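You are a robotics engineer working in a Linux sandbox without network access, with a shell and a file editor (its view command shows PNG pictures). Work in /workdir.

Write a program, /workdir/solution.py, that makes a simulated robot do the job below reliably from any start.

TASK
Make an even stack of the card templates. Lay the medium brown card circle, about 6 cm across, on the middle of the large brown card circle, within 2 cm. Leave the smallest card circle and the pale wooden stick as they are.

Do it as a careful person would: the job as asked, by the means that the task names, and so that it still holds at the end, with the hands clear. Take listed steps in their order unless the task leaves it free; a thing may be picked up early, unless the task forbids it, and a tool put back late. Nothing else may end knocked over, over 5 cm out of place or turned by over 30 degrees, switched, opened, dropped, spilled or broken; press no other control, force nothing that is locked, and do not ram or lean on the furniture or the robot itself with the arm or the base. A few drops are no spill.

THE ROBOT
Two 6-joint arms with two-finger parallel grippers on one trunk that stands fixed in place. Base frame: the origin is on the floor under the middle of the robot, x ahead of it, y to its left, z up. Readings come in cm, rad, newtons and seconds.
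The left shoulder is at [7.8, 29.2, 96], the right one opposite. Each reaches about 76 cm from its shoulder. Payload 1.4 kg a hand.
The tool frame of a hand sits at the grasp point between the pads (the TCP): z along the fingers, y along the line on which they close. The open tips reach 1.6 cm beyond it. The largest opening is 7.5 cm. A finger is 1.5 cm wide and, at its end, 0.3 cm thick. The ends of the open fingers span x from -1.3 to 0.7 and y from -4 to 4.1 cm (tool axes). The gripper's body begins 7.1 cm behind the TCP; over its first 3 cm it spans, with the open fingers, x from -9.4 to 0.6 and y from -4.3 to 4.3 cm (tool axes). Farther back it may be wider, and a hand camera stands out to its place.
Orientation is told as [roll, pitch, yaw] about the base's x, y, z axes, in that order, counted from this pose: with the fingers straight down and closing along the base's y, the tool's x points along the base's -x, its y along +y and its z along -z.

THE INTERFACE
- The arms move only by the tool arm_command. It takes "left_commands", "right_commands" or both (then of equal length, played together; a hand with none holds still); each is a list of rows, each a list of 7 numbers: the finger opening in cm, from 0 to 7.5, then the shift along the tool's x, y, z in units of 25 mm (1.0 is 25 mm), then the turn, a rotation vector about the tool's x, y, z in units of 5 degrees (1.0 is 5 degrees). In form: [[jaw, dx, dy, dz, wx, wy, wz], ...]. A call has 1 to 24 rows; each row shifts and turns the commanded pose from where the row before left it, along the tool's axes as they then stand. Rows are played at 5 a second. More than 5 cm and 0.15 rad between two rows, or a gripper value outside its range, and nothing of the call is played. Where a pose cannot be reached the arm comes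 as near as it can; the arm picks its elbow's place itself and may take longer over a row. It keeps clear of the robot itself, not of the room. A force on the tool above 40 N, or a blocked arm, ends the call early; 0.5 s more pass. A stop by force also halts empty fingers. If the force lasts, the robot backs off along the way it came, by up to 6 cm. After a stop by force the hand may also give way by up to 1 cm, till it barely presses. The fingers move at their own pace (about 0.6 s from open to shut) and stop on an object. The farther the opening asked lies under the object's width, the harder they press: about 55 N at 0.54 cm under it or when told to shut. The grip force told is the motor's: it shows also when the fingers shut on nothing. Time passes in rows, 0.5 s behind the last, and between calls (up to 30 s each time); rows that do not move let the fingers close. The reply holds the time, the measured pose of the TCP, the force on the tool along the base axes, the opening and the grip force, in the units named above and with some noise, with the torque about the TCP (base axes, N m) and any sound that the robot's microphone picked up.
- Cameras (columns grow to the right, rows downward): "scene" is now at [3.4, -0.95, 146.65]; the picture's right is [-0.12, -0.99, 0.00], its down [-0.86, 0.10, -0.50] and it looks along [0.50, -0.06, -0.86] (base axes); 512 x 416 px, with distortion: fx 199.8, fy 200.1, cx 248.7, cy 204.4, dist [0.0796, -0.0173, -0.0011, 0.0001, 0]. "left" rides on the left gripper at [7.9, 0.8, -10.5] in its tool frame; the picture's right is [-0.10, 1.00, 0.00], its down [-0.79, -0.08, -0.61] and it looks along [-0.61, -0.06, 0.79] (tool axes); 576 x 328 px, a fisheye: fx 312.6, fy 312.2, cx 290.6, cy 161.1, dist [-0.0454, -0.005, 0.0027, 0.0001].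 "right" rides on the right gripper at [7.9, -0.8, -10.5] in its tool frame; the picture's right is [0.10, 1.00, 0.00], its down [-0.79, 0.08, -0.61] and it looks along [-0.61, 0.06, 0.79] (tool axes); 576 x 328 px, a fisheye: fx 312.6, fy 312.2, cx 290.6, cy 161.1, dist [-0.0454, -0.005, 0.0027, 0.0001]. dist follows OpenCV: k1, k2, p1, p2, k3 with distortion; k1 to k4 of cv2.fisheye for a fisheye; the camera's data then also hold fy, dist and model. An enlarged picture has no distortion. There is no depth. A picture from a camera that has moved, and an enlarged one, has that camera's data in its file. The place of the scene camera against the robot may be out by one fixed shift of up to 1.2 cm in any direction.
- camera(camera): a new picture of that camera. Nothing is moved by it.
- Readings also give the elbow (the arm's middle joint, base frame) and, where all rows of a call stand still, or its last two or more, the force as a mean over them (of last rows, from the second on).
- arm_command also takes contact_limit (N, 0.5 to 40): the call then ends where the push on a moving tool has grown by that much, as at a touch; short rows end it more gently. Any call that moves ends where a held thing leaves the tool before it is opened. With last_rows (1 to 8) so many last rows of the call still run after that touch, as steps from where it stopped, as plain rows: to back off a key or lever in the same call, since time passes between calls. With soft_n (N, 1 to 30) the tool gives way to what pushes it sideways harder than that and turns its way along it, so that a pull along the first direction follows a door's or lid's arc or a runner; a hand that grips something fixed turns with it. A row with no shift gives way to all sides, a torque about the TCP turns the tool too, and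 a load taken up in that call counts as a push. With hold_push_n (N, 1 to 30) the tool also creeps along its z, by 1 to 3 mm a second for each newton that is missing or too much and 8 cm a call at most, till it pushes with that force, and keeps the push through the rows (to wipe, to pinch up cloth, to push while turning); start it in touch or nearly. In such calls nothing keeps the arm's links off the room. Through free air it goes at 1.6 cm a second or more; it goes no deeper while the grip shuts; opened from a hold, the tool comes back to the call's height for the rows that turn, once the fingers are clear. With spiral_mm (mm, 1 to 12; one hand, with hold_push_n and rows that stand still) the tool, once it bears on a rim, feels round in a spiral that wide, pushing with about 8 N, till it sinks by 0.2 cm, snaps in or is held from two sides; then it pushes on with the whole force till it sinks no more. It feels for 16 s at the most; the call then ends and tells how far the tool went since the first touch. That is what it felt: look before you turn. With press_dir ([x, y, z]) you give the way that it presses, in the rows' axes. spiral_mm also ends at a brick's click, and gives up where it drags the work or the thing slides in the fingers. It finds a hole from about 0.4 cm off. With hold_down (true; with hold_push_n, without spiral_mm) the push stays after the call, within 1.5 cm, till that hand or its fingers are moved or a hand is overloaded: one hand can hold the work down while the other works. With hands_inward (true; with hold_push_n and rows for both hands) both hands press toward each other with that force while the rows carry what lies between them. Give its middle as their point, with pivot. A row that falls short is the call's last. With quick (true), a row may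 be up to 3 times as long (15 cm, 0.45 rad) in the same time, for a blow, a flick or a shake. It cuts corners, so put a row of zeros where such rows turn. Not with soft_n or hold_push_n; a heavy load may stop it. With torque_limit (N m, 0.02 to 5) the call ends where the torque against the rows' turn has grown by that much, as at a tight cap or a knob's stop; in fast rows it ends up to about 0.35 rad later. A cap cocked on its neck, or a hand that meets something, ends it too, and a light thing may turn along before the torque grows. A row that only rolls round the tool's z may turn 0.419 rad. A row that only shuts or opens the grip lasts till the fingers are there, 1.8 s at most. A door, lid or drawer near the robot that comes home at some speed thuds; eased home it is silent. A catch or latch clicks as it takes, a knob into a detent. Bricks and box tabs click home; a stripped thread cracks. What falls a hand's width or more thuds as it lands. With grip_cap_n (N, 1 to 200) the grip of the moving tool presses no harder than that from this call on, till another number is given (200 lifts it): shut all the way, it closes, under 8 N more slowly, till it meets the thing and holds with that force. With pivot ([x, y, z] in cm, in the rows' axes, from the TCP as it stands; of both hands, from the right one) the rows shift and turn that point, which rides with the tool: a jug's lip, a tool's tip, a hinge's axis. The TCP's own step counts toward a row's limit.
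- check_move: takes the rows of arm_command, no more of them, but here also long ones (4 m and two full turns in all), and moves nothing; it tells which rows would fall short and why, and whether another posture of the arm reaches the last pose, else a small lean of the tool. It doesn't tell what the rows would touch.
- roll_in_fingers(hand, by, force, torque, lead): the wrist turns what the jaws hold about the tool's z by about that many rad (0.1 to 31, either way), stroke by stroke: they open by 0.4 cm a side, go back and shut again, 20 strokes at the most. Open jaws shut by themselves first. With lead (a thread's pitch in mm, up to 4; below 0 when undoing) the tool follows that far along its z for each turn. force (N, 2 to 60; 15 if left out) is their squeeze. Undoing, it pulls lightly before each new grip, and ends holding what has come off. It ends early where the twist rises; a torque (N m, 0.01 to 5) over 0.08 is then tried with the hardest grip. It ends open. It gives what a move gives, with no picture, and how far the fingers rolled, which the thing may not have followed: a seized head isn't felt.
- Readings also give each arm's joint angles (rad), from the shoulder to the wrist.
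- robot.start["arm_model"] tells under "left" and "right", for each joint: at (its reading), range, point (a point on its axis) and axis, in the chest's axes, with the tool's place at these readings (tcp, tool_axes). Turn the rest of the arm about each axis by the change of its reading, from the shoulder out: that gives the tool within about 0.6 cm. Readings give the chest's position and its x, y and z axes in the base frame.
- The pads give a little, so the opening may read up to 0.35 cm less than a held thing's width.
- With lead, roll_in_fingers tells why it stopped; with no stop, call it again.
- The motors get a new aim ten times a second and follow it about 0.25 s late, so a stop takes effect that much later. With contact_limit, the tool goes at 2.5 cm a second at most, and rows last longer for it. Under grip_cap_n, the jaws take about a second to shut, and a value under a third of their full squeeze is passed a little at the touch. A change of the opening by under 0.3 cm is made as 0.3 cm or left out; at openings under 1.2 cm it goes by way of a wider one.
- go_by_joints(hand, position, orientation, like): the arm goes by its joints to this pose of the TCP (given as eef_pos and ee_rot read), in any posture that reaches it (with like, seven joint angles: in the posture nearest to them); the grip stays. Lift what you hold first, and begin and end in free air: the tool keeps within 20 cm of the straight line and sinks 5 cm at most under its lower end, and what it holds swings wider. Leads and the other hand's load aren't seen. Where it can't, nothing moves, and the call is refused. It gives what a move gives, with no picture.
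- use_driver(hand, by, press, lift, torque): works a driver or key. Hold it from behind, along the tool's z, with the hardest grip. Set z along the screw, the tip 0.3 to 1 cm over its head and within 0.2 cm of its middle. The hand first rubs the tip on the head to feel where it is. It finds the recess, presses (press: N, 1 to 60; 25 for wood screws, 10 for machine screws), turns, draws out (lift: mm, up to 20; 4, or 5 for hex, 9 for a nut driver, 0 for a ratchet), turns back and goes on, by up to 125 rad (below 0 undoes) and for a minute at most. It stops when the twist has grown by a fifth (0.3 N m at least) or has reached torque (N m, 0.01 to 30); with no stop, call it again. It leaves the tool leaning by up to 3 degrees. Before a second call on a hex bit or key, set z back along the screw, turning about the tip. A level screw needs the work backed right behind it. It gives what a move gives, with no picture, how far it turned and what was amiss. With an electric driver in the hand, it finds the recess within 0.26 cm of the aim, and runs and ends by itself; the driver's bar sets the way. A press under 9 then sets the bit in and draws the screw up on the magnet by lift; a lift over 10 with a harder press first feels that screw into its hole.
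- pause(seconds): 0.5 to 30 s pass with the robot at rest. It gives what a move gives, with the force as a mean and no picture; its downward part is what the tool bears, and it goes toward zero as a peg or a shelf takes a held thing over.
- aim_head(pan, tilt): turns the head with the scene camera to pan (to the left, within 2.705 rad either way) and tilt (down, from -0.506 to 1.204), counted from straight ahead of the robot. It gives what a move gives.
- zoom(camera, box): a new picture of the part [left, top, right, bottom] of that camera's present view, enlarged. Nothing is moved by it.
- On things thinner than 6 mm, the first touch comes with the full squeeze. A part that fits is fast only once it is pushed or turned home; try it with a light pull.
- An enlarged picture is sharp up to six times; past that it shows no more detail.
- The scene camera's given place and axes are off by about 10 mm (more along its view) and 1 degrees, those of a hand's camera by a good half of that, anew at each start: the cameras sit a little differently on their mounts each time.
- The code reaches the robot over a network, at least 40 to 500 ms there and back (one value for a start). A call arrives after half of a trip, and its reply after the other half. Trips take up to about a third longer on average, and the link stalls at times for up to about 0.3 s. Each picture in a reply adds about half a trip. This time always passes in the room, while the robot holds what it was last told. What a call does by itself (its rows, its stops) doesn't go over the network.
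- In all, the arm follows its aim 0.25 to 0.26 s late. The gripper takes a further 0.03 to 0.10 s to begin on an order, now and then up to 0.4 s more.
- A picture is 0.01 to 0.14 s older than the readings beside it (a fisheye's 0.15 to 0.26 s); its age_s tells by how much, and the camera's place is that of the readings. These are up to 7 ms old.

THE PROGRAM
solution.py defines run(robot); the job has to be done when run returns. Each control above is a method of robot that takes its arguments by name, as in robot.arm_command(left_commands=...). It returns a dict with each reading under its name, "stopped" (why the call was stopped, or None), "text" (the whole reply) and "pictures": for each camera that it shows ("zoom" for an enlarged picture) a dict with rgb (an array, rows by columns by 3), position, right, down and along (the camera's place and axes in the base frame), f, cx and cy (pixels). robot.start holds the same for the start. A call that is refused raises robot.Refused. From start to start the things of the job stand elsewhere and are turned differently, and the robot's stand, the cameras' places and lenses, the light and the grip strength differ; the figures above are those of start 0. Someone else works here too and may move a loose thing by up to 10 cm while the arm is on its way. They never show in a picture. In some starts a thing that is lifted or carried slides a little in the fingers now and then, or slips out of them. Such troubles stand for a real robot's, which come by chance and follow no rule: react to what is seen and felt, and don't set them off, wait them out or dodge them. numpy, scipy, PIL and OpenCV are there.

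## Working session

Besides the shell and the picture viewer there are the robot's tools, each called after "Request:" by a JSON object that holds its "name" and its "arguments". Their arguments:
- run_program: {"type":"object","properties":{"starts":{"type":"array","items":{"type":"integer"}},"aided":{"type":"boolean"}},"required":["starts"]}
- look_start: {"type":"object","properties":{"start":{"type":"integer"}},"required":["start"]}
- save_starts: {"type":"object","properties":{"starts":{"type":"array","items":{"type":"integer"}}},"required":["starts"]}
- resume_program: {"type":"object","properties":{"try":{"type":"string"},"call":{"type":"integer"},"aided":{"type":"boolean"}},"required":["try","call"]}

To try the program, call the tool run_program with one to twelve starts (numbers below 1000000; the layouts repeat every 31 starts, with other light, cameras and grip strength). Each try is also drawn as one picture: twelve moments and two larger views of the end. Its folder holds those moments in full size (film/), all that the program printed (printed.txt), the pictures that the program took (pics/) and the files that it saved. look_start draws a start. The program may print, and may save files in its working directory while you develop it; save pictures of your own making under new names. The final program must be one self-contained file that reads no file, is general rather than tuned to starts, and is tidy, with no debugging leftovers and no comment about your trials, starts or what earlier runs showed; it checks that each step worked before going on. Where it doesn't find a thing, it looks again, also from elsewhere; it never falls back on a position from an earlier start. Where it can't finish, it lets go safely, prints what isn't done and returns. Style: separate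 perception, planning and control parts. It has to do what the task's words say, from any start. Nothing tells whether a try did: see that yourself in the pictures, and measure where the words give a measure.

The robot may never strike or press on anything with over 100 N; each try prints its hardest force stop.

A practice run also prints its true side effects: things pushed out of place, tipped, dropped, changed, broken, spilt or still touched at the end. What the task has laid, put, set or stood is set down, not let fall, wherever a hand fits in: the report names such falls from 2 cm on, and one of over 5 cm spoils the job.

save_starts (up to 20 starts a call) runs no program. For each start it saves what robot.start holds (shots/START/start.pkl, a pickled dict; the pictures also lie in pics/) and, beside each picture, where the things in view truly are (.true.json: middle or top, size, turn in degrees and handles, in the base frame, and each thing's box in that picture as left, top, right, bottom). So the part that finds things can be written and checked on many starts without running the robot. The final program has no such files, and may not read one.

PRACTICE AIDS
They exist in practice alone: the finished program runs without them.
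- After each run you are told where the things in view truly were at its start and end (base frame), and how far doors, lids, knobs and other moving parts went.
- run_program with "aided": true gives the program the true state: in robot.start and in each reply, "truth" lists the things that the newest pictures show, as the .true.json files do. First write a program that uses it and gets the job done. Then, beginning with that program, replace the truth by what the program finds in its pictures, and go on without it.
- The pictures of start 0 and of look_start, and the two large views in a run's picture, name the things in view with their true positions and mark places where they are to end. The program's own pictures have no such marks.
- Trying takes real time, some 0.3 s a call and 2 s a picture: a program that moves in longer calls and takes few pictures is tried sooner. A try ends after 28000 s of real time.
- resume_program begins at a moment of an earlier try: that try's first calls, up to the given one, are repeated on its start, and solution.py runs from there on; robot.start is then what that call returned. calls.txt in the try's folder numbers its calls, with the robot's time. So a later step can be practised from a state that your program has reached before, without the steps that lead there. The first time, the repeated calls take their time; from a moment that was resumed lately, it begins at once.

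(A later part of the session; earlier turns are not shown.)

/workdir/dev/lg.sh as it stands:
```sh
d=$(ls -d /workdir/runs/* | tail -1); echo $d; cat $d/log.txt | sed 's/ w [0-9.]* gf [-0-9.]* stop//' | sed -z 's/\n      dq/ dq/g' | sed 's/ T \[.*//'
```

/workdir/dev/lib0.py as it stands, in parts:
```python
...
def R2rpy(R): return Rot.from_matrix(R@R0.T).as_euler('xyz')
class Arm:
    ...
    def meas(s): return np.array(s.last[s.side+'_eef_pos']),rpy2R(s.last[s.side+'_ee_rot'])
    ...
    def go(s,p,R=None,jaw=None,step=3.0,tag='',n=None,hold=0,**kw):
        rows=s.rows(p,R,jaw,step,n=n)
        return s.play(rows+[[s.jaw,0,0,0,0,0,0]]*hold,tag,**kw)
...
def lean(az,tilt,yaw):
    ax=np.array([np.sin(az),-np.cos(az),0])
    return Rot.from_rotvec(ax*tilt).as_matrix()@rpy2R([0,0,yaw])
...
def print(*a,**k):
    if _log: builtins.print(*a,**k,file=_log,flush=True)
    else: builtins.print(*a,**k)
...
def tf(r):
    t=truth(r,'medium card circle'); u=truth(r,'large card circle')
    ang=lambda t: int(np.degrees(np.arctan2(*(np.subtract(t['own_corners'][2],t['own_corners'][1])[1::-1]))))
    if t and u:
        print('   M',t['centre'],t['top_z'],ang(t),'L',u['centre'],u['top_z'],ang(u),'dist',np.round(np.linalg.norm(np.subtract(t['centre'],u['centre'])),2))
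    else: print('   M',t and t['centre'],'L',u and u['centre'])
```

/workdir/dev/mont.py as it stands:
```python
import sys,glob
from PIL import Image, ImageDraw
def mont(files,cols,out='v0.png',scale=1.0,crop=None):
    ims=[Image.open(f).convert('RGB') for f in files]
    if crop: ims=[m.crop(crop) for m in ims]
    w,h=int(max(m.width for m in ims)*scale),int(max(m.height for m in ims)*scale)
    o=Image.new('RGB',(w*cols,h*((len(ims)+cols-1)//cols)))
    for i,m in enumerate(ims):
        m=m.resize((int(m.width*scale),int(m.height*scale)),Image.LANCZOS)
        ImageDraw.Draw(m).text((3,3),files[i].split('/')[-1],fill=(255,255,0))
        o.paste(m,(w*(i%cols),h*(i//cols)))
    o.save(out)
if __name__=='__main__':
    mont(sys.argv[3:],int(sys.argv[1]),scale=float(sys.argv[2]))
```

Request:
{"name": "run_program", "arguments": {"starts": [1], "aided": true}}

```text
start 1: the program ran to its end; ended at 47 s after 37 calls; force stops 0; side effects: none; picture: runs/007_start1/film.png
truly, at the start (base frame, cm): medium card circle middle [45.5, -5.7, 75.3], its own corners [[43.3, -3.5, 75.3], [43.3, -7.8, 75.3], [47.6, -7.8, 75.3], [47.7, -3.5, 75.3]], 100% lying open; large card circle middle [33.0, -15.0, 75.3], its own corners [[27.3, -9.3, 75.3], [27.3, -20.7, 75.3], [38.7, -20.7, 75.3], [38.7, -9.3, 75.3]], 100% lying open; wooden stuffing stick middle [54.2, -9.8, 75.9], turned 89.0 degrees; small card circle middle [49.6, -11.1, 75.3], its own corners [[48.2, -9.7, 75.3], [48.2, -12.5, 75.3], [50.9, -12.5, 75.3], [50.9, -9.7, 75.3]], 100% lying open; lilac felt sheet middle [31.4, 6.4, 75.4], its own corners [[21.8, 17.4, 75.3], [19.7, -4.2, 75.1], [40.6, -6.7, 75.4], [39.8, 19.8, 75.4]], 100% lying open; pink felt sheet middle [32.2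, 17.8, 75.4], its own corners [[20.7, 26.0, 75.1], [19.6, 12.8, 75.1], [39.0, 5.4, 75.5], [42.0, 32.1, 75.2]], 100% lying open; metal ruler middle [36.1, -28.3, 75.1], turned 14.0 degrees; cutting mat middle [39.6, 0.6, 75.1], turned -90.0 degrees; short pencil middle [44.5, 4.5, 75.7], turned -78.0 degrees; purple felt offcut middle [50.6, 12.2, 75.5], its own corners [[47.3, 22.8, 75.4], [45.4, 2.1, 75.4], [57.5, -1.3, 75.4], [50.2, 25.2, 75.3]], 100% lying open; small white felt dot middle [36.5, -38.5, 75.1], its own corners [[35.1, -37.1, 75.1], [35.1, -39.9, 75.1], [37.9, -39.9, 75.1], [37.9, -37.1, 75.1]], 100% lying open; pink felt circle middle [30.0, -37.5, 75.1], its own corners [[27.9, -35.4, 75.1], [27.9, -39.6, 75.1], [32.1, -39.6, 75.1], [32.1, -35.4, 75.1]], 100% lying open; drawing compass middle [55.1, 14.9, 75.7], turned -90.0 degrees; doll leg middle [47.4, 29.6, 77.1], turned to -0.0 degrees (shut -12.0, open 85.0); pink felt circle middle [22.8, -38.0, 75.1], its own corners [[20.7, -35.9, 75.1], [20.7, -40.1, 75.1], [24.9, -40.1, 75.1], [24.9, -35.9, 75.1]], 100% lying open; blue felt offcut middle [37.1, 36.1, 75.1], its own corners [[27.6, 31.6, 75.1], [25.5, 26.8, 75.1], [43.6, 28.7, 75.1], [44.7, 54.1, 75.1]], 100% lying open
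truly, at the end (base frame, cm): medium card circle middle [38.6, -11.5, 75.4], its own corners [[36.4, -9.4, 75.4], [36.5, -13.7, 75.5], [40.8, -13.7, 75.4], [40.7, -9.4, 75.3]], 100% lying open; large card circle middle [31.4, -16.6, 75.3], its own corners [[25.6, -11.0, 75.3], [25.8, -22.5, 75.3], [37.3, -22.3, 75.3], [37.0, -10.8, 75.3]], 100% lying open; wooden stuffing stick middle [54.2, -9.8, 75.9], turned 89.0 degrees; small card circle middle [49.5, -11.1, 75.3], its own corners [[48.2, -9.8, 75.3], [48.2, -12.5, 75.3], [50.9, -12.5, 75.3], [50.9, -9.8, 75.3]], 100% lying open; cutting mat middle [39.6, 0.6, 75.1], turned -90.0 degrees; short pencil middle [44.5, 4.5, 75.7], turned -78.0 degrees; metal ruler middle [36.1, -28.3, 75.1], turned 14.0 degrees; lilac felt sheet middle [31.4, 6.4, 75.4], its own corners [[21.8, 17.4, 75.3], [19.7, -4.2, 75.1], [40.5, -6.8, 75.5], [39.8, 19.7, 75.4]], 100% lying open; pink felt circle middle [22.8, -38.0, 75.1], its own corners [[20.7, -35.9, 75.1], [20.7, -40.1, 75.1], [24.9, -40.1, 75.1], [24.9, -35.9, 75.1]], 100% lying open; pink felt circle middle [30.0, -37.5, 75.1], its own corners [[27.9, -35.4, 75.1], [27.9, -39.6, 75.1], [32.1, -39.6, 75.1], [32.1, -35.4, 75.1]], 100% lying open; small white felt dot middle [36.5, -38.5, 75.1], its own corners [[35.1, -37.1, 75.1], [35.1, -39.9, 75.1], [37.9, -39.9, 75.1], [37.9, -37.1, 75.1]], 100% lying open; purple felt offcut middle [50.6, 12.2, 75.5], its own corners [[47.3, 22.8, 75.4], [45.4, 2.1, 75.4], [57.5, -1.3, 75.4], [50.2, 25.2, 75.3]], 100% lying open; lilac felt circle middle [22.8, -45.0, 75.1], its own corners [[20.7, -42.9, 75.1], [20.7, -47.1, 75.1], [24.9, -47.1, 75.1], [24.9, -42.9, 75.1]], 100% lying open; lilac felt circle middle [30.0, -44.5, 75.1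], its own corners [[27.9, -42.4, 75.1], [27.9, -46.6, 75.1], [32.1, -46.6, 75.1], [32.1, -42.4, 75.1]], 100% lying open; drawing compass middle [55.1, 14.9, 75.7], turned -90.0 degrees; pink felt sheet middle [32.2, 17.8, 75.4], its own corners [[20.7, 26.0, 75.1], [19.6, 12.8, 75.1], [39.0, 5.4, 75.5], [42.0, 32.1, 75.2]], 100% lying open
truly, parts that move: doll leg turns from -12 (shut) to 85 (open) degrees: -0 at the start, -0 to -0 on the way, -0 at the end
```

```bash
cd /workdir; bash dev/lg.sh; d=$(ls -d runs/* | tail -1); python3 dev/mont.py 3 0.75 $(ls $d/pics/*.png | tail -n +4 | sed -n '1p;3p;5p;7p;9p;11p;13p;14p;15p')
```

```text
/workdir/runs/007_start1
above t 2.0 cmd [46.91 -3.91 84.  ] pos [46.97, -4.07, 84.41] rot [0.0, -0.183, 0.541] F [4.8, 2.5, 0.5] 
Labove t 4.8 cmd [27.61 -4.78 88.  ] pos [27.87, -4.79, 88.43] rot [0.002, -0.497, -1.087] F [2.0, -2.0, 1.7] 
Labove t 6.8 cmd [ 27.61 -12.78  81.  ] pos [27.73, -12.29, 81.22] rot [-0.004, -0.484, -1.1] F [-1.8, 3.9, 0.6] 
Ldown t 9.6 cmd [ 27.61 -12.78  75.  ] pos [28.08, -13.53, 76.76] rot [-0.003, -0.523, -1.1] F [-0.6, 2.2, 6.9]  dq [  3  34  12 -10   4   0]
   M [45.5, -5.7, 75.3] 75.3 0 L [33.3, -15.3, 75.3] 75.3 2 dist 15.52
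above t 11.5 cmd [46.91 -3.91 79.  ] pos [47.09, -3.89, 79.67] rot [0.0, -0.189, 0.543] F [1.0, -0.5, 1.3] 
down t 13.9 cmd [46.91 -3.91 74.6 ] pos [47.23, -3.78, 77.09] rot [0.0, -0.191, 0.545] F [-1.5, -1.6, 8.0]  dq [  3  45  15 -45  -3  -6]
   M [45.5, -5.7, 75.3] 75.4 0 L [33.3, -15.3, 75.3] 75.3 2 dist 15.52
slide t 19.3 cmd [40.89 -8.38 74.6 ] pos [44.55, -5.75, 77.2] rot [0.0, -0.344, 0.548] F [5.1, 3.1, 6.4]  dq [-7 37 39 92 -5 -9]
   M [43.2, -7.2, 75.3] 75.4 -1 L [33.3, -15.4, 75.3] 75.3 2 dist 12.85
slide t 21.6 cmd [39.93 -9.1  74.6 ] pos [43.69, -6.37, 77.2] rot [-0.002, -0.347, 0.55] F [4.6, 3.8, 7.0]  dq [ -8  39  39  96  -5 -10]
   M [42.3, -7.8, 75.3] 75.4 -1 L [33.2, -15.4, 75.3] 75.3 2 dist 11.86
slide t 23.8 cmd [38.96 -9.81 74.6 ] pos [42.83, -7.06, 77.19] rot [0.0, -0.354, 0.55] F [4.3, 3.8, 5.4]  dq [ -7  42  33 104  -4  -9]
   M [41.6, -8.5, 75.4] 75.4 2 L [33.2, -15.5, 75.3] 75.3 1 dist 10.93
slide t 26.0 cmd [ 38.   -10.53  74.6 ] pos [42.28, -7.51, 77.2] rot [0.0, -0.366, 0.55] F [4.1, 4.2, 6.0]  dq [ -8  36  45 113  -3 -10]
   M [41.1, -8.9, 75.4] 75.4 1 L [33.2, -15.6, 75.3] 75.3 1 dist 10.36
slide t 28.3 cmd [ 37.04 -11.25  74.6 ] pos [41.84, -7.92, 77.2] rot [0.0, -0.387, 0.552] F [5.6, 4.6, 5.5]  dq [ -9  33  48 130  -2 -10]
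   M [40.6, -9.3, 75.4] 75.4 1 L [32.7, -15.9, 75.3] 75.3 0 dist 10.29
slide t 30.5 cmd [ 36.08 -11.96  74.6 ] pos [41.2, -8.39, 77.22] rot [0.0, -0.403, 0.552] F [6.4, 5.2, 5.0]  dq [-11  32  48 148  -2  -9]
   M [40.1, -9.8, 75.4] 75.4 1 L [32.0, -16.3, 75.3] 75.3 1 dist 10.39
slide t 32.3 cmd [ 35.11 -12.68  74.6 ] pos [40.82, -8.76, 77.21] rot [0.002, -0.415, 0.55] F [6.4, 7.2, 4.1] 
   SHORT : [20.11, -21.39, 118.0]|right hand out of reach, approached as far as the arm can: row 3 (row 3: the arm would meet the other arm; short by 0.3 cm and 0.0 rad)|right joints allow a turn about the tool's z of: [0.349, 0.0]| dq [   2  159 -321  403    3   -1]
   M [39.7, -10.1, 75.4] 75.4 0 L [31.4, -16.5, 75.3] 75.3 0 dist 10.48
slide t 33.7 cmd [39.22 -9.95 77.21] pos [40.81, -8.78, 77.2] rot [0.002, -0.415, 0.55] F [6.2, 6.0, 4.4] 
   SHORT : [20.11, -21.39, 118.0]|right hand out of reach, approached as far as the arm can: row 1 (row 1: the arm would meet the other arm; short by 0.4 cm and 0.0 rad)|right joints allow a turn about the tool's z of: [0.349, 0.0]| dq [   2  158 -322  402    3   -1]
   M [39.7, -10.1, 75.4] 75.4 0 L [31.4, -16.6, 75.3] 75.3 0 dist 10.54
slide t 35.1 cmd [39.21 -9.97 77.2 ] pos [40.81, -8.79, 77.2] rot [0.002, -0.415, 0.55] F [6.0, 5.0, 5.6] 
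   SHORT : [20.11, -21.39, 118.0]|right hand out of reach, approached as far as the arm can: row 1 (row 1: the arm would meet the other arm; short by 0.4 cm and 0.0 rad)|right joints allow a turn about the tool's z of: [0.349, 0.0]| dq [   2  158 -321  402    3   -1]
   M [39.7, -10.1, 75.4] 75.4 0 L [31.4, -16.6, 75.3] 75.3 0 dist 10.54
slide t 36.7 cmd [39.21 -9.98 77.2 ] pos [40.8, -8.81, 77.2] rot [0.002, -0.413, 0.55] F [6.6, 5.3, 4.5] 
   SHORT : [20.11, -21.39, 118.0]|right hand out of reach, approached as far as the arm can: row 1 (row 1: the arm would meet the other arm; short by 0.4 cm and 0.0 rad)|right joints allow a turn about the tool's z of: [0.349, 0.0]| dq [   1  158 -320  402    3   -1]
   M [39.7, -10.2, 75.4] 75.4 0 L [31.4, -16.6, 75.3] 75.3 0 dist 10.48
slide t 38.1 cmd [ 39.2 -10.   77.2] pos [40.79, -8.81, 77.2] rot [0.002, -0.413, 0.55] F [5.9, 5.8, 5.0] 
   SHORT : [20.1, -21.39, 118.09]|right hand out of reach, approached as far as the arm can: row 1 (row 1: the arm would meet the other arm; short by 0.4 cm and 0.0 rad)|right joints allow a turn about the tool's z of: [0.349, 0.0]| dq [   1  157 -320  401    3   -1]
   M [39.6, -10.2, 75.4] 75.4 0 L [31.4, -16.6, 75.3] 75.3 0 dist 10.4
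relax t 41.4 cmd [40.79 -8.81 79.7 ] pos [39.84, -9.79, 77.38] rot [-0.007, -0.367, 0.571] F [8.7, 3.8, -7.0] 
up t 43.5 cmd [40.79 -8.81 84.  ] pos [39.66, -10.77, 79.61] rot [-0.025, -0.346, 0.598] F [9.0, -0.2, -13.3] 
   SHORT : [18.79, -22.58, 119.08]|right hand out of reach, approached as far as the arm can: row 6 (row 6: the arm would meet the other arm; short by 0.7 cm and 0.0 rad)|right joints allow a turn about the tool's z of: [0.0, -1.047]|
   M [38.6, -11.5, 75.4] 75.5 0 L [31.4, -16.6, 75.3] 75.3 0 dist 8.82
Lup t 46.3 cmd [ 27.61 -12.78  84.  ] pos [25.51, -15.49, 80.79] rot [-0.049, -0.553, -1.173] F [-6.3, -3.2, 1.2] 
   SHORT : [18.41, -22.7, 119.3]|left joints allow a turn about the tool's z of: [2.094, 0.0]|
   M [38.6, -11.5, 75.4] 75.5 0 L [31.4, -16.6, 75.3] 75.3 0 dist 8.82
```

View /workdir/v0.png

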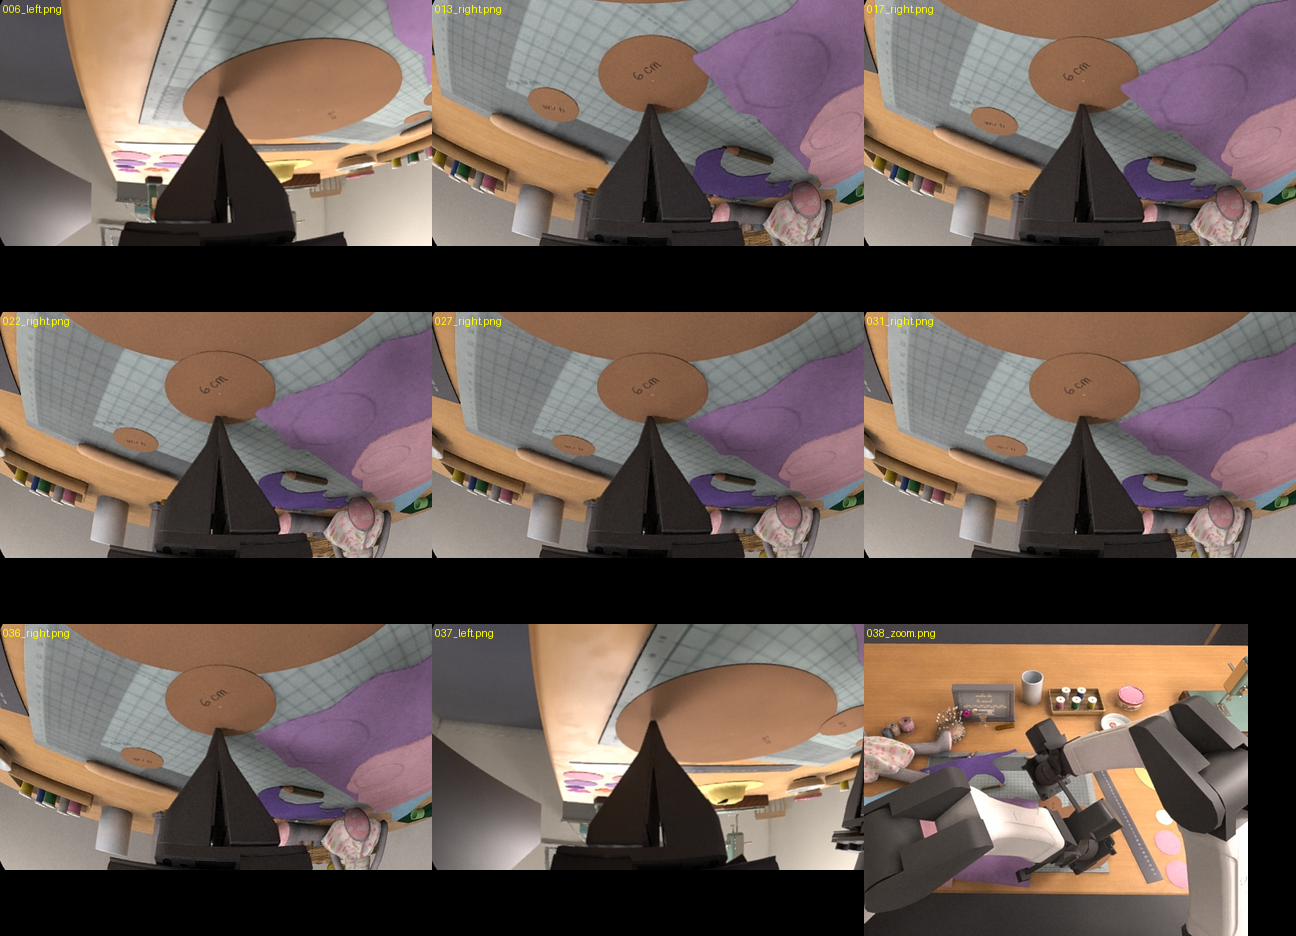

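```bash
cd /workdir; tail -5 runs/006_start1/calls.txt; cat > dev/e1.py <<'EOF'
def run(robot):
    print(list(robot.start))
    a=Arm(robot,'right')
    m=np.array([45.5,-5.7,75.3]); L=np.array([33,-15,75.3])
    az=np.arctan2(m[1]+30,m[0]-6)
    a.R=lean(az,np.radians(8),az); a.p=np.array([30.78,-15.9,73.6]); a.jaw=0
    d=L-m; d[2]=0; d/=np.linalg.norm(d)
    for i in range(7):
        a.go(a.p+d*1.2+[0,0,0.3*(i<4)],step=0.4,tag='slide',hold=2)
        r=robot.camera(camera='right'); tf(r)
    r=robot.zoom(camera='right',box=[180,10,420,250])
    p=a.meas()[0]
    a.go([p[0],p[1],a.p[2]+1.5],step=0.8,tag='relax',hold=2)
    a.go([p[0],p[1],84],step=0.8,tag='up')
    r=robot.camera(camera='right'); tf(r)
    a.go([p[0]+3,p[1]+2,92],lean(az,0,az),jaw=7.5,tag='up',hold=2)
    r=robot.camera(camera='right'); tf(r)
    r=robot.zoom(camera='right',box=[160,0,420,260])
EOF
cat dev/lib0.py dev/e1.py > solution.py
```

```text
28 38.6 s arm_command
29 38.9 s zoom
30 42.4 s arm_command
31 45.4 s arm_command
32 45.6 s camera
```

Request:
{"name": "resume_program", "arguments": {"try": "006_start1", "call": 28, "aided": true}}

```text
start 1: the program ran to its end; ended at 60 s after 21 calls; force stops 0; side effects: none; picture: runs/008_start1/film.png
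truly, at the start (base frame, cm): medium card circle middle [45.5, -5.7, 75.3], its own corners [[43.3, -3.5, 75.3], [43.3, -7.8, 75.3], [47.6, -7.8, 75.3], [47.7, -3.5, 75.3]], 100% lying open; large card circle middle [33.0, -15.0, 75.3], its own corners [[27.3, -9.3, 75.3], [27.3, -20.7, 75.3], [38.7, -20.7, 75.3], [38.7, -9.3, 75.3]], 100% lying open; wooden stuffing stick middle [54.2, -9.8, 75.9], turned 89.0 degrees; small card circle middle [49.6, -11.1, 75.3], its own corners [[48.2, -9.7, 75.3], [48.2, -12.5, 75.3], [50.9, -12.5, 75.3], [50.9, -9.7, 75.3]], 100% lying open; lilac felt sheet middle [31.4, 6.4, 75.4], its own corners [[21.8, 17.4, 75.3], [19.7, -4.2, 75.1], [40.6, -6.7, 75.4], [39.8, 19.8, 75.4]], 100% lying open; pink felt sheet middle [32.2, 17.8, 75.4], its own corners [[20.7, 26.0, 75.1], [19.6, 12.8, 75.1], [39.0, 5.4, 75.5], [42.0, 32.1, 75.2]], 100% lying open; metal ruler middle [36.1, -28.3, 75.1], turned 14.0 degrees; cutting mat middle [39.6, 0.6, 75.1], turned -90.0 degrees; short pencil middle [44.5, 4.5, 75.7], turned -78.0 degrees; purple felt offcut middle [50.6, 12.2, 75.5], its own corners [[47.3, 22.8, 75.4], [45.4, 2.1, 75.4], [57.5, -1.3, 75.4], [50.2, 25.2, 75.3]], 100% lying open; small white felt dot middle [36.5, -38.5, 75.1], its own corners [[35.1, -37.1, 75.1], [35.1, -39.9, 75.1], [37.9, -39.9, 75.1], [37.9, -37.1, 75.1]], 100% lying open; pink felt circle middle [30.0, -37.5, 75.1], its own corners [[27.9, -35.4, 75.1], [27.9, -39.6, 75.1], [32.1, -39.6, 75.1], [32.1, -35.4, 75.1]], 100% lying open; drawing compass middle [55.1, 14.9, 75.7], turned -90.0 degrees; doll leg middle [47.4, 29.6, 77.1], turned to -0.0 degrees (shut -12.0, open 85.0); pink felt circle middle [22.8, -38.0, 75.1], its own corners [[20.7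, -35.9, 75.1], [20.7, -40.1, 75.1], [24.9, -40.1, 75.1], [24.9, -35.9, 75.1]], 100% lying open; blue felt offcut middle [37.1, 36.1, 75.1], its own corners [[27.6, 31.6, 75.1], [25.5, 26.8, 75.1], [43.6, 28.7, 75.1], [44.7, 54.1, 75.1]], 100% lying open
truly, at the end (base frame, cm): medium card circle middle [25.6, -20.0, 75.6], its own corners [[23.5, -17.8, 75.5], [23.4, -22.1, 75.4], [27.7, -22.2, 75.7], [27.8, -17.9, 75.7]], 100% lying open; large card circle middle [19.7, -23.6, 75.1], its own corners [[14.2, -17.7, 74.7], [13.8, -29.2, 74.7], [25.2, -29.6, 75.5], [25.6, -18.1, 75.5]], 100% lying open; wooden stuffing stick middle [54.1, -9.8, 75.9], turned 89.0 degrees; small card circle middle [49.5, -11.2, 75.3], its own corners [[48.1, -9.8, 75.3], [48.1, -12.5, 75.3], [50.9, -12.5, 75.3], [50.9, -9.8, 75.3]], 100% lying open; metal ruler middle [36.1, -28.3, 75.1], turned 14.0 degrees; pink felt circle middle [30.0, -37.5, 75.1], its own corners [[27.9, -35.4, 75.1], [27.9, -39.6, 75.1], [32.1, -39.6, 75.1], [32.1, -35.4, 75.1]], 100% lying open; cutting mat middle [39.5, 0.6, 75.1], turned -90.0 degrees; blue felt offcut middle [37.1, 36.1, 75.1], its own corners [[27.6, 31.6, 75.1], [25.5, 26.8, 75.1], [43.6, 28.7, 75.1], [44.7, 54.1, 75.1]], 100% lying open; doll ear middle [49.5, 48.9, 97.3], turned to 0.9 degrees (shut -60.0, open 60.0); pink felt circle middle [22.8, -38.0, 75.1], its own corners [[20.7, -35.9, 75.1], [20.7, -40.1, 75.1], [24.9, -40.1, 75.1], [24.9, -35.9, 75.1]], 100% lying open; small white felt dot middle [36.5, -38.5, 75.1], its own corners [[35.1, -37.1, 75.1], [35.1, -39.9, 75.1], [37.9, -39.9, 75.1], [37.9, -37.1, 75.1]], 100% lying open; near doll arm middle [46.5, 44.5, 81.7], turned to 0.0 degrees (shut -40.0, open 170.0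); lilac felt sheet middle [31.4, 6.4, 75.4], its own corners [[21.8, 17.4, 75.3], [19.7, -4.2, 75.1], [40.5, -6.8, 75.4], [39.8, 19.7, 75.4]], 100% lying open; pink felt sheet middle [32.2, 17.8, 75.4], its own corners [[20.7, 26.0, 75.1], [19.6, 12.8, 75.1], [39.0, 5.4, 75.5], [42.0, 32.1, 75.2]], 100% lying open; rolled felt strip middle [35.7, 46.9, 76.3], its own corners [[37.3, 46.2, 77.4], [36.4, 45.6, 75.2], [34.5, 48.0, 75.4], [35.3, 48.6, 77.5]], 30% lying open; doll leg middle [47.4, 29.6, 77.1], turned to -0.0 degrees (shut -12.0, open 85.0)
truly, parts that move: doll leg turns from -12 (shut) to 85 (open) degrees: -0 at the start, -0 to -0 on the way, -0 at the end; doll ear turns from -60 (shut) to 60 (open) degrees: 0.1 at the start, 0.1 to 0.9 on the way, 0.9 at the end; near doll arm turns from -40 (shut) to 170 (open) degrees: 0 at the start, 0 to 0 on the way, 0 at the end
```

```bash
cd /workdir; bash dev/lg.sh | cut -c1-300; d=$(ls -d runs/* | tail -1); python3 dev/mont.py 2 0.8 $(ls $d/pics/*.png | tail -4)
```

```text
/workdir/runs/008_start1
['stopped', 'text', 'clock', 'left_eef_pos', 'left_ee_rot', 'left_ft_force', 'left_mean force', 'left_torque', 'left_grip_width', 'left_grasp_force', 'left_joint angles', 'left_elbow', 'right_eef_pos', 'right_ee_rot', 'right_ft_force', 'right_mean force', 'right_torque', 'right_grip_width', 'right_g
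slide t 40.6 cmd [ 29.82 -16.62  73.9 ] pos [36.78, -12.04, 76.99] rot [0.0, -0.438, 0.551] F [4.3, 4.3, 10.0] 
   M [35.9, -13.0, 75.4] 75.5 -5 L [29.2, -17.6, 75.3] 75.3 0 dist 8.13
slide t 43.0 cmd [ 28.85 -17.33  74.2 ] pos [35.58, -12.97, 77.0] rot [-0.003, -0.425, 0.551] F [4.3, 3.7, 10.7] 
   M [34.6, -13.9, 75.4] 75.5 -5 L [28.1, -18.4, 75.3] 75.3 0 dist 7.91
slide t 45.4 cmd [ 27.89 -18.05  74.5 ] pos [34.32, -13.93, 77.05] rot [-0.005, -0.41, 0.553] F [3.5, 4.2, 9.7] 
   M [33.3, -14.9, 75.4] 75.5 -5 L [26.7, -19.3, 75.3] 75.3 0 dist 7.93
slide t 47.8 cmd [ 26.93 -18.77  74.8 ] pos [33.04, -14.94, 77.08] rot [-0.007, -0.398, 0.553] F [4.3, 4.3, 10.7] 
   M [32.0, -16.0, 75.4] 75.5 -5 L [25.4, -20.2, 75.3] 75.3 -2 dist 7.82
slide t 49.4 cmd [ 25.97 -19.48  74.8 ] pos [32.63, -15.23, 77.06] rot [-0.007, -0.396, 0.553] F [4.6, 5.8, 9.3] 
   SHORT : [14.81, -25.12, 121.11]|right hand out of reach, approached as far as the arm can: row 2 (row 2: the arm would meet the robot's body; short by 0.3 cm and 0.0 rad)|right joints allow a turn about the tool's z of: [0.0, -1.745]|
   M [31.6, -16.3, 75.4] 75.5 -6 L [25.0, -20.4, 75.3] 75.3 -2 dist 7.77
slide t 50.9 cmd [ 31.67 -15.95  77.06] pos [32.61, -15.25, 77.06] rot [-0.007, -0.396, 0.553] F [4.1, 4.5, 9.7] 
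   SHORT : [14.81, -25.12, 121.11]|right hand out of reach, approached as far as the arm can: row 1 (row 1: the arm would meet the robot's body; short by 0.4 cm and 0.0 rad)|right joints allow a turn about the tool's z of: [0.0, -1.745]|
   M [31.6, -16.3, 75.4] 75.6 -5 L [25.0, -20.4, 75.3] 75.3 -2 dist 7.77
slide t 52.2 cmd [ 31.65 -15.97  77.06] pos [32.58, -15.27, 77.06] rot [-0.007, -0.395, 0.553] F [4.2, 4.1, 10.2] 
   SHORT : [14.81, -25.12, 121.11]|right hand out of reach, approached as far as the arm can: row 1 (row 1: the arm would meet the robot's body; short by 0.4 cm and 0.0 rad)|right joints allow a turn about the tool's z of: [0.0, -1.745]|
   M [31.5, -16.3, 75.4] 75.6 -6 L [25.0, -20.4, 75.3] 75.3 -2 dist 7.69
relax t 54.8 cmd [ 32.58 -15.27  78.56] pos [29.9, -16.87, 77.16] rot [-0.004, -0.281, 0.55] F [4.2, 3.8, 4.5] 
up t 57.0 cmd [ 32.58 -15.27  84.  ] pos [26.11, -19.05, 81.33] rot [0.004, -0.128, 0.55] F [-0.6, -0.4, -3.3] 
   M [25.6, -20.0, 75.6] 75.7 -1 L [19.7, -23.6, 75.1] 75.6 -2 dist 6.93
up t 59.2 cmd [ 35.58 -13.27  92.  ] pos [29.44, -17.11, 89.91] rot [0.005, 0.0, 0.553] F [-2.1, -1.9, -1.0] 
   M [25.6, -20.0, 75.6] 75.7 -1 L [19.7, -23.6, 75.1] 75.6 -2 dist 6.93
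```

View /workdir/v0.png

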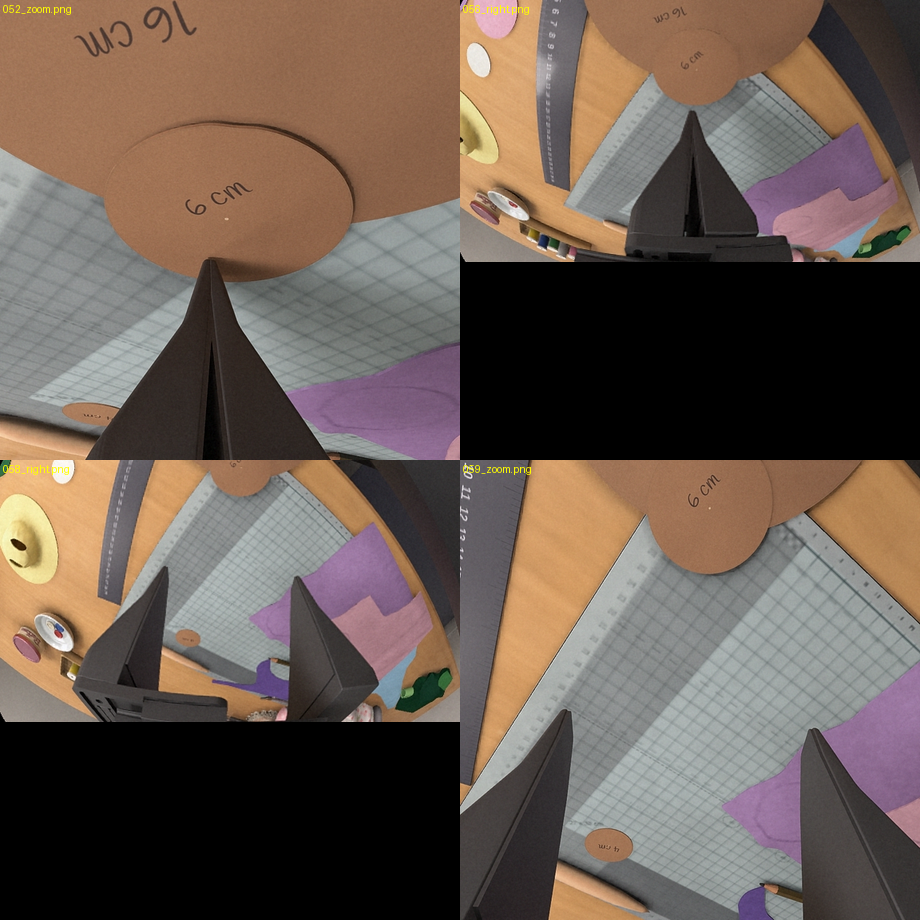

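```bash
cd /workdir; cat > dev/e1.py <<'EOF'
def run(robot):
    a=Arm(robot,'right')
    m=np.array([45.5,-5.7,75.3]); L=np.array([33,-15,75.3])
    az=np.arctan2(m[1]+30,m[0]-6)
    a.R=lean(az,np.radians(8),az); a.p=np.array([37.76,-11.27,84]); a.jaw=0
    d=L-m; d[2]=0; d/=np.linalg.norm(d); n=np.array([-d[1],d[0],0])
    m=np.array([36.1,-12.7,0])
    p=m+2.0*d-0.6*n
    a.go([p[0],p[1],79.5],tag='above',hold=2)
    a.go([p[0],p[1],75.9],step=0.6,tag='down',hold=2)
    r=robot.camera(camera='right'); tf(r)
    for i in range(7):
        a.go(a.p+d*1.0,step=0.3,tag='slide',hold=2)
        r=robot.camera(camera='right'); tf(r)
    r=robot.zoom(camera='right',box=[180,10,420,250])
    p=a.meas()[0]
    a.go([p[0],p[1],a.p[2]+1.0],step=0.8,tag='relax',hold=2)
    a.go([p[0],p[1],84],step=0.8,tag='up')
    r=robot.camera(camera='right'); tf(r)
EOF
cat dev/lib0.py dev/e1.py > solution.py
```

```text
(no output)
```

Request:
{"name": "resume_program", "arguments": {"try": "006_start1", "call": 32, "aided": true}}

```text
start 1: the program ran to its end; ended at 73 s after 21 calls; force stops 0; side effects: none; picture: runs/009_start1/film.png
truly, at the start (base frame, cm): medium card circle middle [45.5, -5.7, 75.3], its own corners [[43.3, -3.5, 75.3], [43.3, -7.8, 75.3], [47.6, -7.8, 75.3], [47.7, -3.5, 75.3]], 100% lying open; large card circle middle [33.0, -15.0, 75.3], its own corners [[27.3, -9.3, 75.3], [27.3, -20.7, 75.3], [38.7, -20.7, 75.3], [38.7, -9.3, 75.3]], 100% lying open; wooden stuffing stick middle [54.2, -9.8, 75.9], turned 89.0 degrees; small card circle middle [49.6, -11.1, 75.3], its own corners [[48.2, -9.7, 75.3], [48.2, -12.5, 75.3], [50.9, -12.5, 75.3], [50.9, -9.7, 75.3]], 100% lying open; lilac felt sheet middle [31.4, 6.4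, 75.4], its own corners [[21.8, 17.4, 75.3], [19.7, -4.2, 75.1], [40.6, -6.7, 75.4], [39.8, 19.8, 75.4]], 100% lying open; pink felt sheet middle [32.2, 17.8, 75.4], its own corners [[20.7, 26.0, 75.1], [19.6, 12.8, 75.1], [39.0, 5.4, 75.5], [42.0, 32.1, 75.2]], 100% lying open; metal ruler middle [36.1, -28.3, 75.1], turned 14.0 degrees; cutting mat middle [39.6, 0.6, 75.1], turned -90.0 degrees; short pencil middle [44.5, 4.5, 75.7], turned -78.0 degrees; purple felt offcut middle [50.6, 12.2, 75.5], its own corners [[47.3, 22.8, 75.4], [45.4, 2.1, 75.4], [57.5, -1.3, 75.4], [50.2, 25.2, 75.3]], 100% lying open; small white felt dot middle [36.5, -38.5, 75.1], its own corners [[35.1, -37.1, 75.1], [35.1, -39.9, 75.1], [37.9, -39.9, 75.1], [37.9, -37.1, 75.1]], 100% lying open; pink felt circle middle [30.0, -37.5, 75.1], its own corners [[27.9, -35.4, 75.1], [27.9, -39.6, 75.1], [32.1, -39.6, 75.1], [32.1, -35.4, 75.1]], 100% lying open; drawing compass middle [55.1, 14.9, 75.7], turned -90.0 degrees; doll leg middle [47.4, 29.6, 77.1], turned to -0.0 degrees (shut -12.0, open 85.0); pink felt circle middle [22.8, -38.0, 75.1], its own corners [[20.7, -35.9, 75.1], [20.7, -40.1, 75.1], [24.9, -40.1, 75.1], [24.9, -35.9, 75.1]], 100% lying open; blue felt offcut middle [37.1, 36.1, 75.1], its own corners [[27.6, 31.6, 75.1], [25.5, 26.8, 75.1], [43.6, 28.7, 75.1], [44.7, 54.1, 75.1]], 100% lying open
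truly, at the end (base frame, cm): medium card circle middle [34.1, -14.3, 75.4], its own corners [[32.2, -12.0, 75.4], [31.8, -16.3, 75.4], [36.1, -16.7, 75.4], [36.5, -12.4, 75.4]], 100% lying open; large card circle middle [27.9, -18.8, 75.3], its own corners [[22.1, -13.1, 75.3], [22.3, -24.6, 75.3], [33.7, -24.4, 75.3], [33.6, -13.0, 75.3]], 100% lying open; wooden stuffing stick middle [54.2, -9.8, 75.9], turned 89.0 degrees; small card circle middle [49.5, -11.1, 75.3], its own corners [[48.1, -9.8, 75.3], [48.1, -12.5, 75.3], [50.9, -12.5, 75.3], [50.9, -9.8, 75.3]], 100% lying open; metal ruler middle [36.1, -28.3, 75.1], turned 14.0 degrees; cutting mat middle [39.6, 0.6, 75.1], turned -90.0 degrees; lilac felt sheet middle [31.4, 6.4, 75.4], its own corners [[21.8, 17.4, 75.3], [19.7, -4.2, 75.1], [40.5, -6.8, 75.5], [39.8, 19.7, 75.4]], 100% lying open; pink felt circle middle [30.0, -37.5, 75.1], its own corners [[27.9, -35.4, 75.1], [27.9, -39.6, 75.1], [32.1, -39.6, 75.1], [32.1, -35.4, 75.1]], 100% lying open; small white felt dot middle [36.5, -38.5, 75.1], its own corners [[35.1, -37.1, 75.1], [35.1, -39.9, 75.1], [37.9, -39.9, 75.1], [37.9, -37.1, 75.1]], 100% lying open; short pencil middle [44.5, 4.5, 75.7], turned -78.0 degrees; pink felt circle middle [22.8, -38.0, 75.1], its own corners [[20.7, -35.9, 75.1], [20.7, -40.1, 75.1], [24.9, -40.1, 75.1], [24.9, -35.9, 75.1]], 100% lying open; blue felt offcut middle [37.1, 36.1, 75.1], its own corners [[27.6, 31.6, 75.1], [25.5, 26.8, 75.1], [43.6, 28.7, 75.1], [44.7, 54.1, 75.1]], 100% lying open; doll ear middle [49.5, 48.9, 97.3], turned to 0.6 degrees (shut -60.0, open 60.0); near doll arm middle [46.5, 44.5, 81.7], turned to 0.0 degrees (shut -40.0, open 170.0); pink felt sheet middle [32.2, 17.8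, 75.4], its own corners [[20.7, 26.0, 75.1], [19.6, 12.8, 75.1], [39.0, 5.4, 75.5], [42.0, 32.1, 75.2]], 100% lying open; rolled felt strip middle [35.7, 46.9, 76.3], its own corners [[37.3, 46.2, 77.4], [36.4, 45.6, 75.2], [34.5, 48.0, 75.4], [35.3, 48.6, 77.5]], 30% lying open
truly, parts that move: doll leg turns from -12 (shut) to 85 (open) degrees: -0 at the start, -0 to -0 on the way, -0 at the end; doll ear turns from -60 (shut) to 60 (open) degrees: 0.5 at the start, 0.5 to 0.6 on the way, 0.6 at the end; near doll arm turns from -40 (shut) to 170 (open) degrees: 0 at the start, 0 to 0 on the way, 0 at the end
```

```bash
cd /workdir; bash dev/lg.sh | cut -c1-200; d=$(ls -d runs/* | tail -1); python3 dev/mont.py 2 0.8 $(ls $d/pics/*.png | tail -10 | sed -n '1p;8p;9p;10p')
```

```text
/workdir/runs/009_start1
above t 47.6 cmd [ 34.14 -13.41  79.5 ] pos [34.02, -13.23, 79.16] rot [0.005, -0.128, 0.549] F [3.7, 1.6, -2.2] 
down t 49.9 cmd [ 34.14 -13.41  75.9 ] pos [34.27, -13.07, 77.04] rot [0.005, -0.148, 0.548] F [-2.4, -1.6, 8.7] 
   M [36.1, -12.7, 75.4] 75.4 -3 L [29.8, -17.2, 75.3] 75.3 1 dist 7.74
slide t 52.3 cmd [ 33.33 -14.01  75.9 ] pos [34.23, -13.15, 77.13] rot [0.004, -0.171, 0.548] F [2.7, 1.9, 8.8] 
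   M [36.1, -12.7, 75.4] 75.4 -3 L [29.8, -17.2, 75.3] 75.3 1 dist 7.74
slide t 54.8 cmd [ 32.53 -14.61  75.9 ] pos [34.18, -13.2, 77.15] rot [0.004, -0.206, 0.546] F [3.3, 2.2, 8.3] 
   M [36.1, -12.7, 75.4] 75.4 -3 L [29.8, -17.2, 75.3] 75.3 1 dist 7.74
slide t 57.1 cmd [ 31.73 -15.2   75.9 ] pos [34.11, -13.33, 77.18] rot [0.004, -0.241, 0.546] F [3.9, 2.1, 6.5] 
   M [36.1, -12.7, 75.4] 75.4 -3 L [29.8, -17.2, 75.3] 75.3 1 dist 7.74
slide t 59.5 cmd [ 30.93 -15.8   75.9 ] pos [33.94, -13.43, 77.2] rot [0.003, -0.272, 0.546] F [3.0, 3.2, 6.3] 
   M [36.1, -12.7, 75.4] 75.4 -3 L [29.8, -17.2, 75.3] 75.3 1 dist 7.74
slide t 61.9 cmd [ 30.13 -16.4   75.9 ] pos [33.58, -13.77, 77.24] rot [0.005, -0.293, 0.546] F [3.8, 4.0, 5.6] 
   M [35.8, -13.0, 75.4] 75.4 -5 L [29.6, -17.5, 75.3] 75.3 0 dist 7.66
slide t 64.3 cmd [ 29.32 -16.99  75.9 ] pos [32.82, -14.38, 77.23] rot [0.003, -0.29, 0.548] F [3.1, 3.0, 5.6] 
   M [35.0, -13.6, 75.4] 75.4 -3 L [28.8, -18.1, 75.3] 75.3 1 dist 7.66
slide t 66.7 cmd [ 28.52 -17.59  75.9 ] pos [32.19, -14.94, 77.24] rot [0.002, -0.3, 0.548] F [4.0, 3.7, 6.1] 
   M [34.4, -14.2, 75.4] 75.4 -5 L [28.2, -18.6, 75.3] 75.3 1 dist 7.6
relax t 69.9 cmd [ 32.19 -14.94  76.9 ] pos [32.22, -14.63, 77.19] rot [0.004, -0.153, 0.55] F [-2.2, -2.6, 1.7] 
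up t 72.4 cmd [ 32.19 -14.94  84.  ] pos [31.8, -15.02, 83.47] rot [0.003, -0.124, 0.546] F [2.8, 1.8, -3.1] 
   M [34.1, -14.3, 75.4] 75.4 -5 L [27.9, -18.8, 75.3] 75.3 1 dist 7.66
```

View /workdir/v0.png

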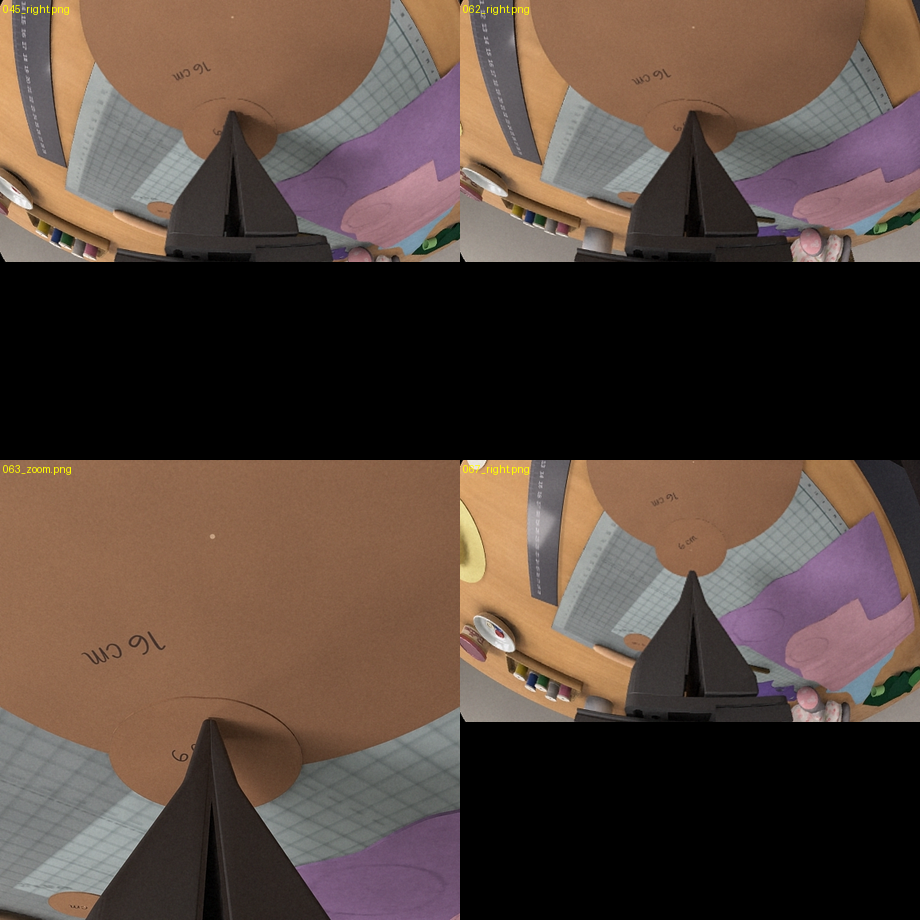

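```bash
cd /workdir; cat >> dev/lib0.py <<'EOF'
def project(pic,P):
    import cv2
    C=np.array([pic['right'],pic['down'],pic['along']]); X=(np.atleast_2d(P)-pic['position'])@C.T
    K=np.array([[pic['f'],0,pic['cx']],[0,pic.get('fy',pic['f']),pic['cy']],[0,0,1.]])
    if pic.get('model')=='fisheye': return cv2.fisheye.projectPoints(X[None],np.zeros(3),np.zeros(3),K,np.array(pic['dist']))[0][0]
    return cv2.projectPoints(X,np.zeros(3),np.zeros(3),K,np.array(pic.get('dist',np.zeros(5))))[0][:,0]
def slim(r): return {k:v for k,v in r.items() if k!='text'}
EOF
cat > dev/e1.py <<'EOF'
def run(robot):
    a=Arm(robot,'right'); l=Arm(robot,'left'); out=[]
    l.go([30,42,100],tag='left')
    sc=robot.start['pictures']['scene']; cp=np.array(sc['position'])
    p=np.array([36,6,100.])
    v=(p+[0,-10,0])-cp; v/=np.linalg.norm(v)
    z=np.array([0.15,1,0.]); z-=v*(z@v); z/=np.linalg.norm(z)
    for x in [np.cross(v,z)*np.sign(np.cross(v,z)[2])*-1, v]:
        R=np.array([x,np.cross(z,x),z]).T
        try:
            a.last=robot.go_by_joints(hand='right',position=list(p),orientation=list(R2rpy(R)))
        except robot.Refused as e:
            print('refused',e); continue
        a.p,a.R=p,R
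        a.go(p,jaw=0,hold=4,tag='pose')
        c=project(sc,p-12*z)[0]; h=sc['f']*0.36
        r=robot.zoom(camera='scene',box=[int(c[0]-h),int(c[1]-h),int(c[0]+h),int(c[1]+h)])
        out.append((slim(a.last),r['pictures']))
    pickle.dump(out,open('out.pkl','wb'))
EOF
cat dev/lib0.py dev/e1.py > solution.py
```

```text
(no output)
```

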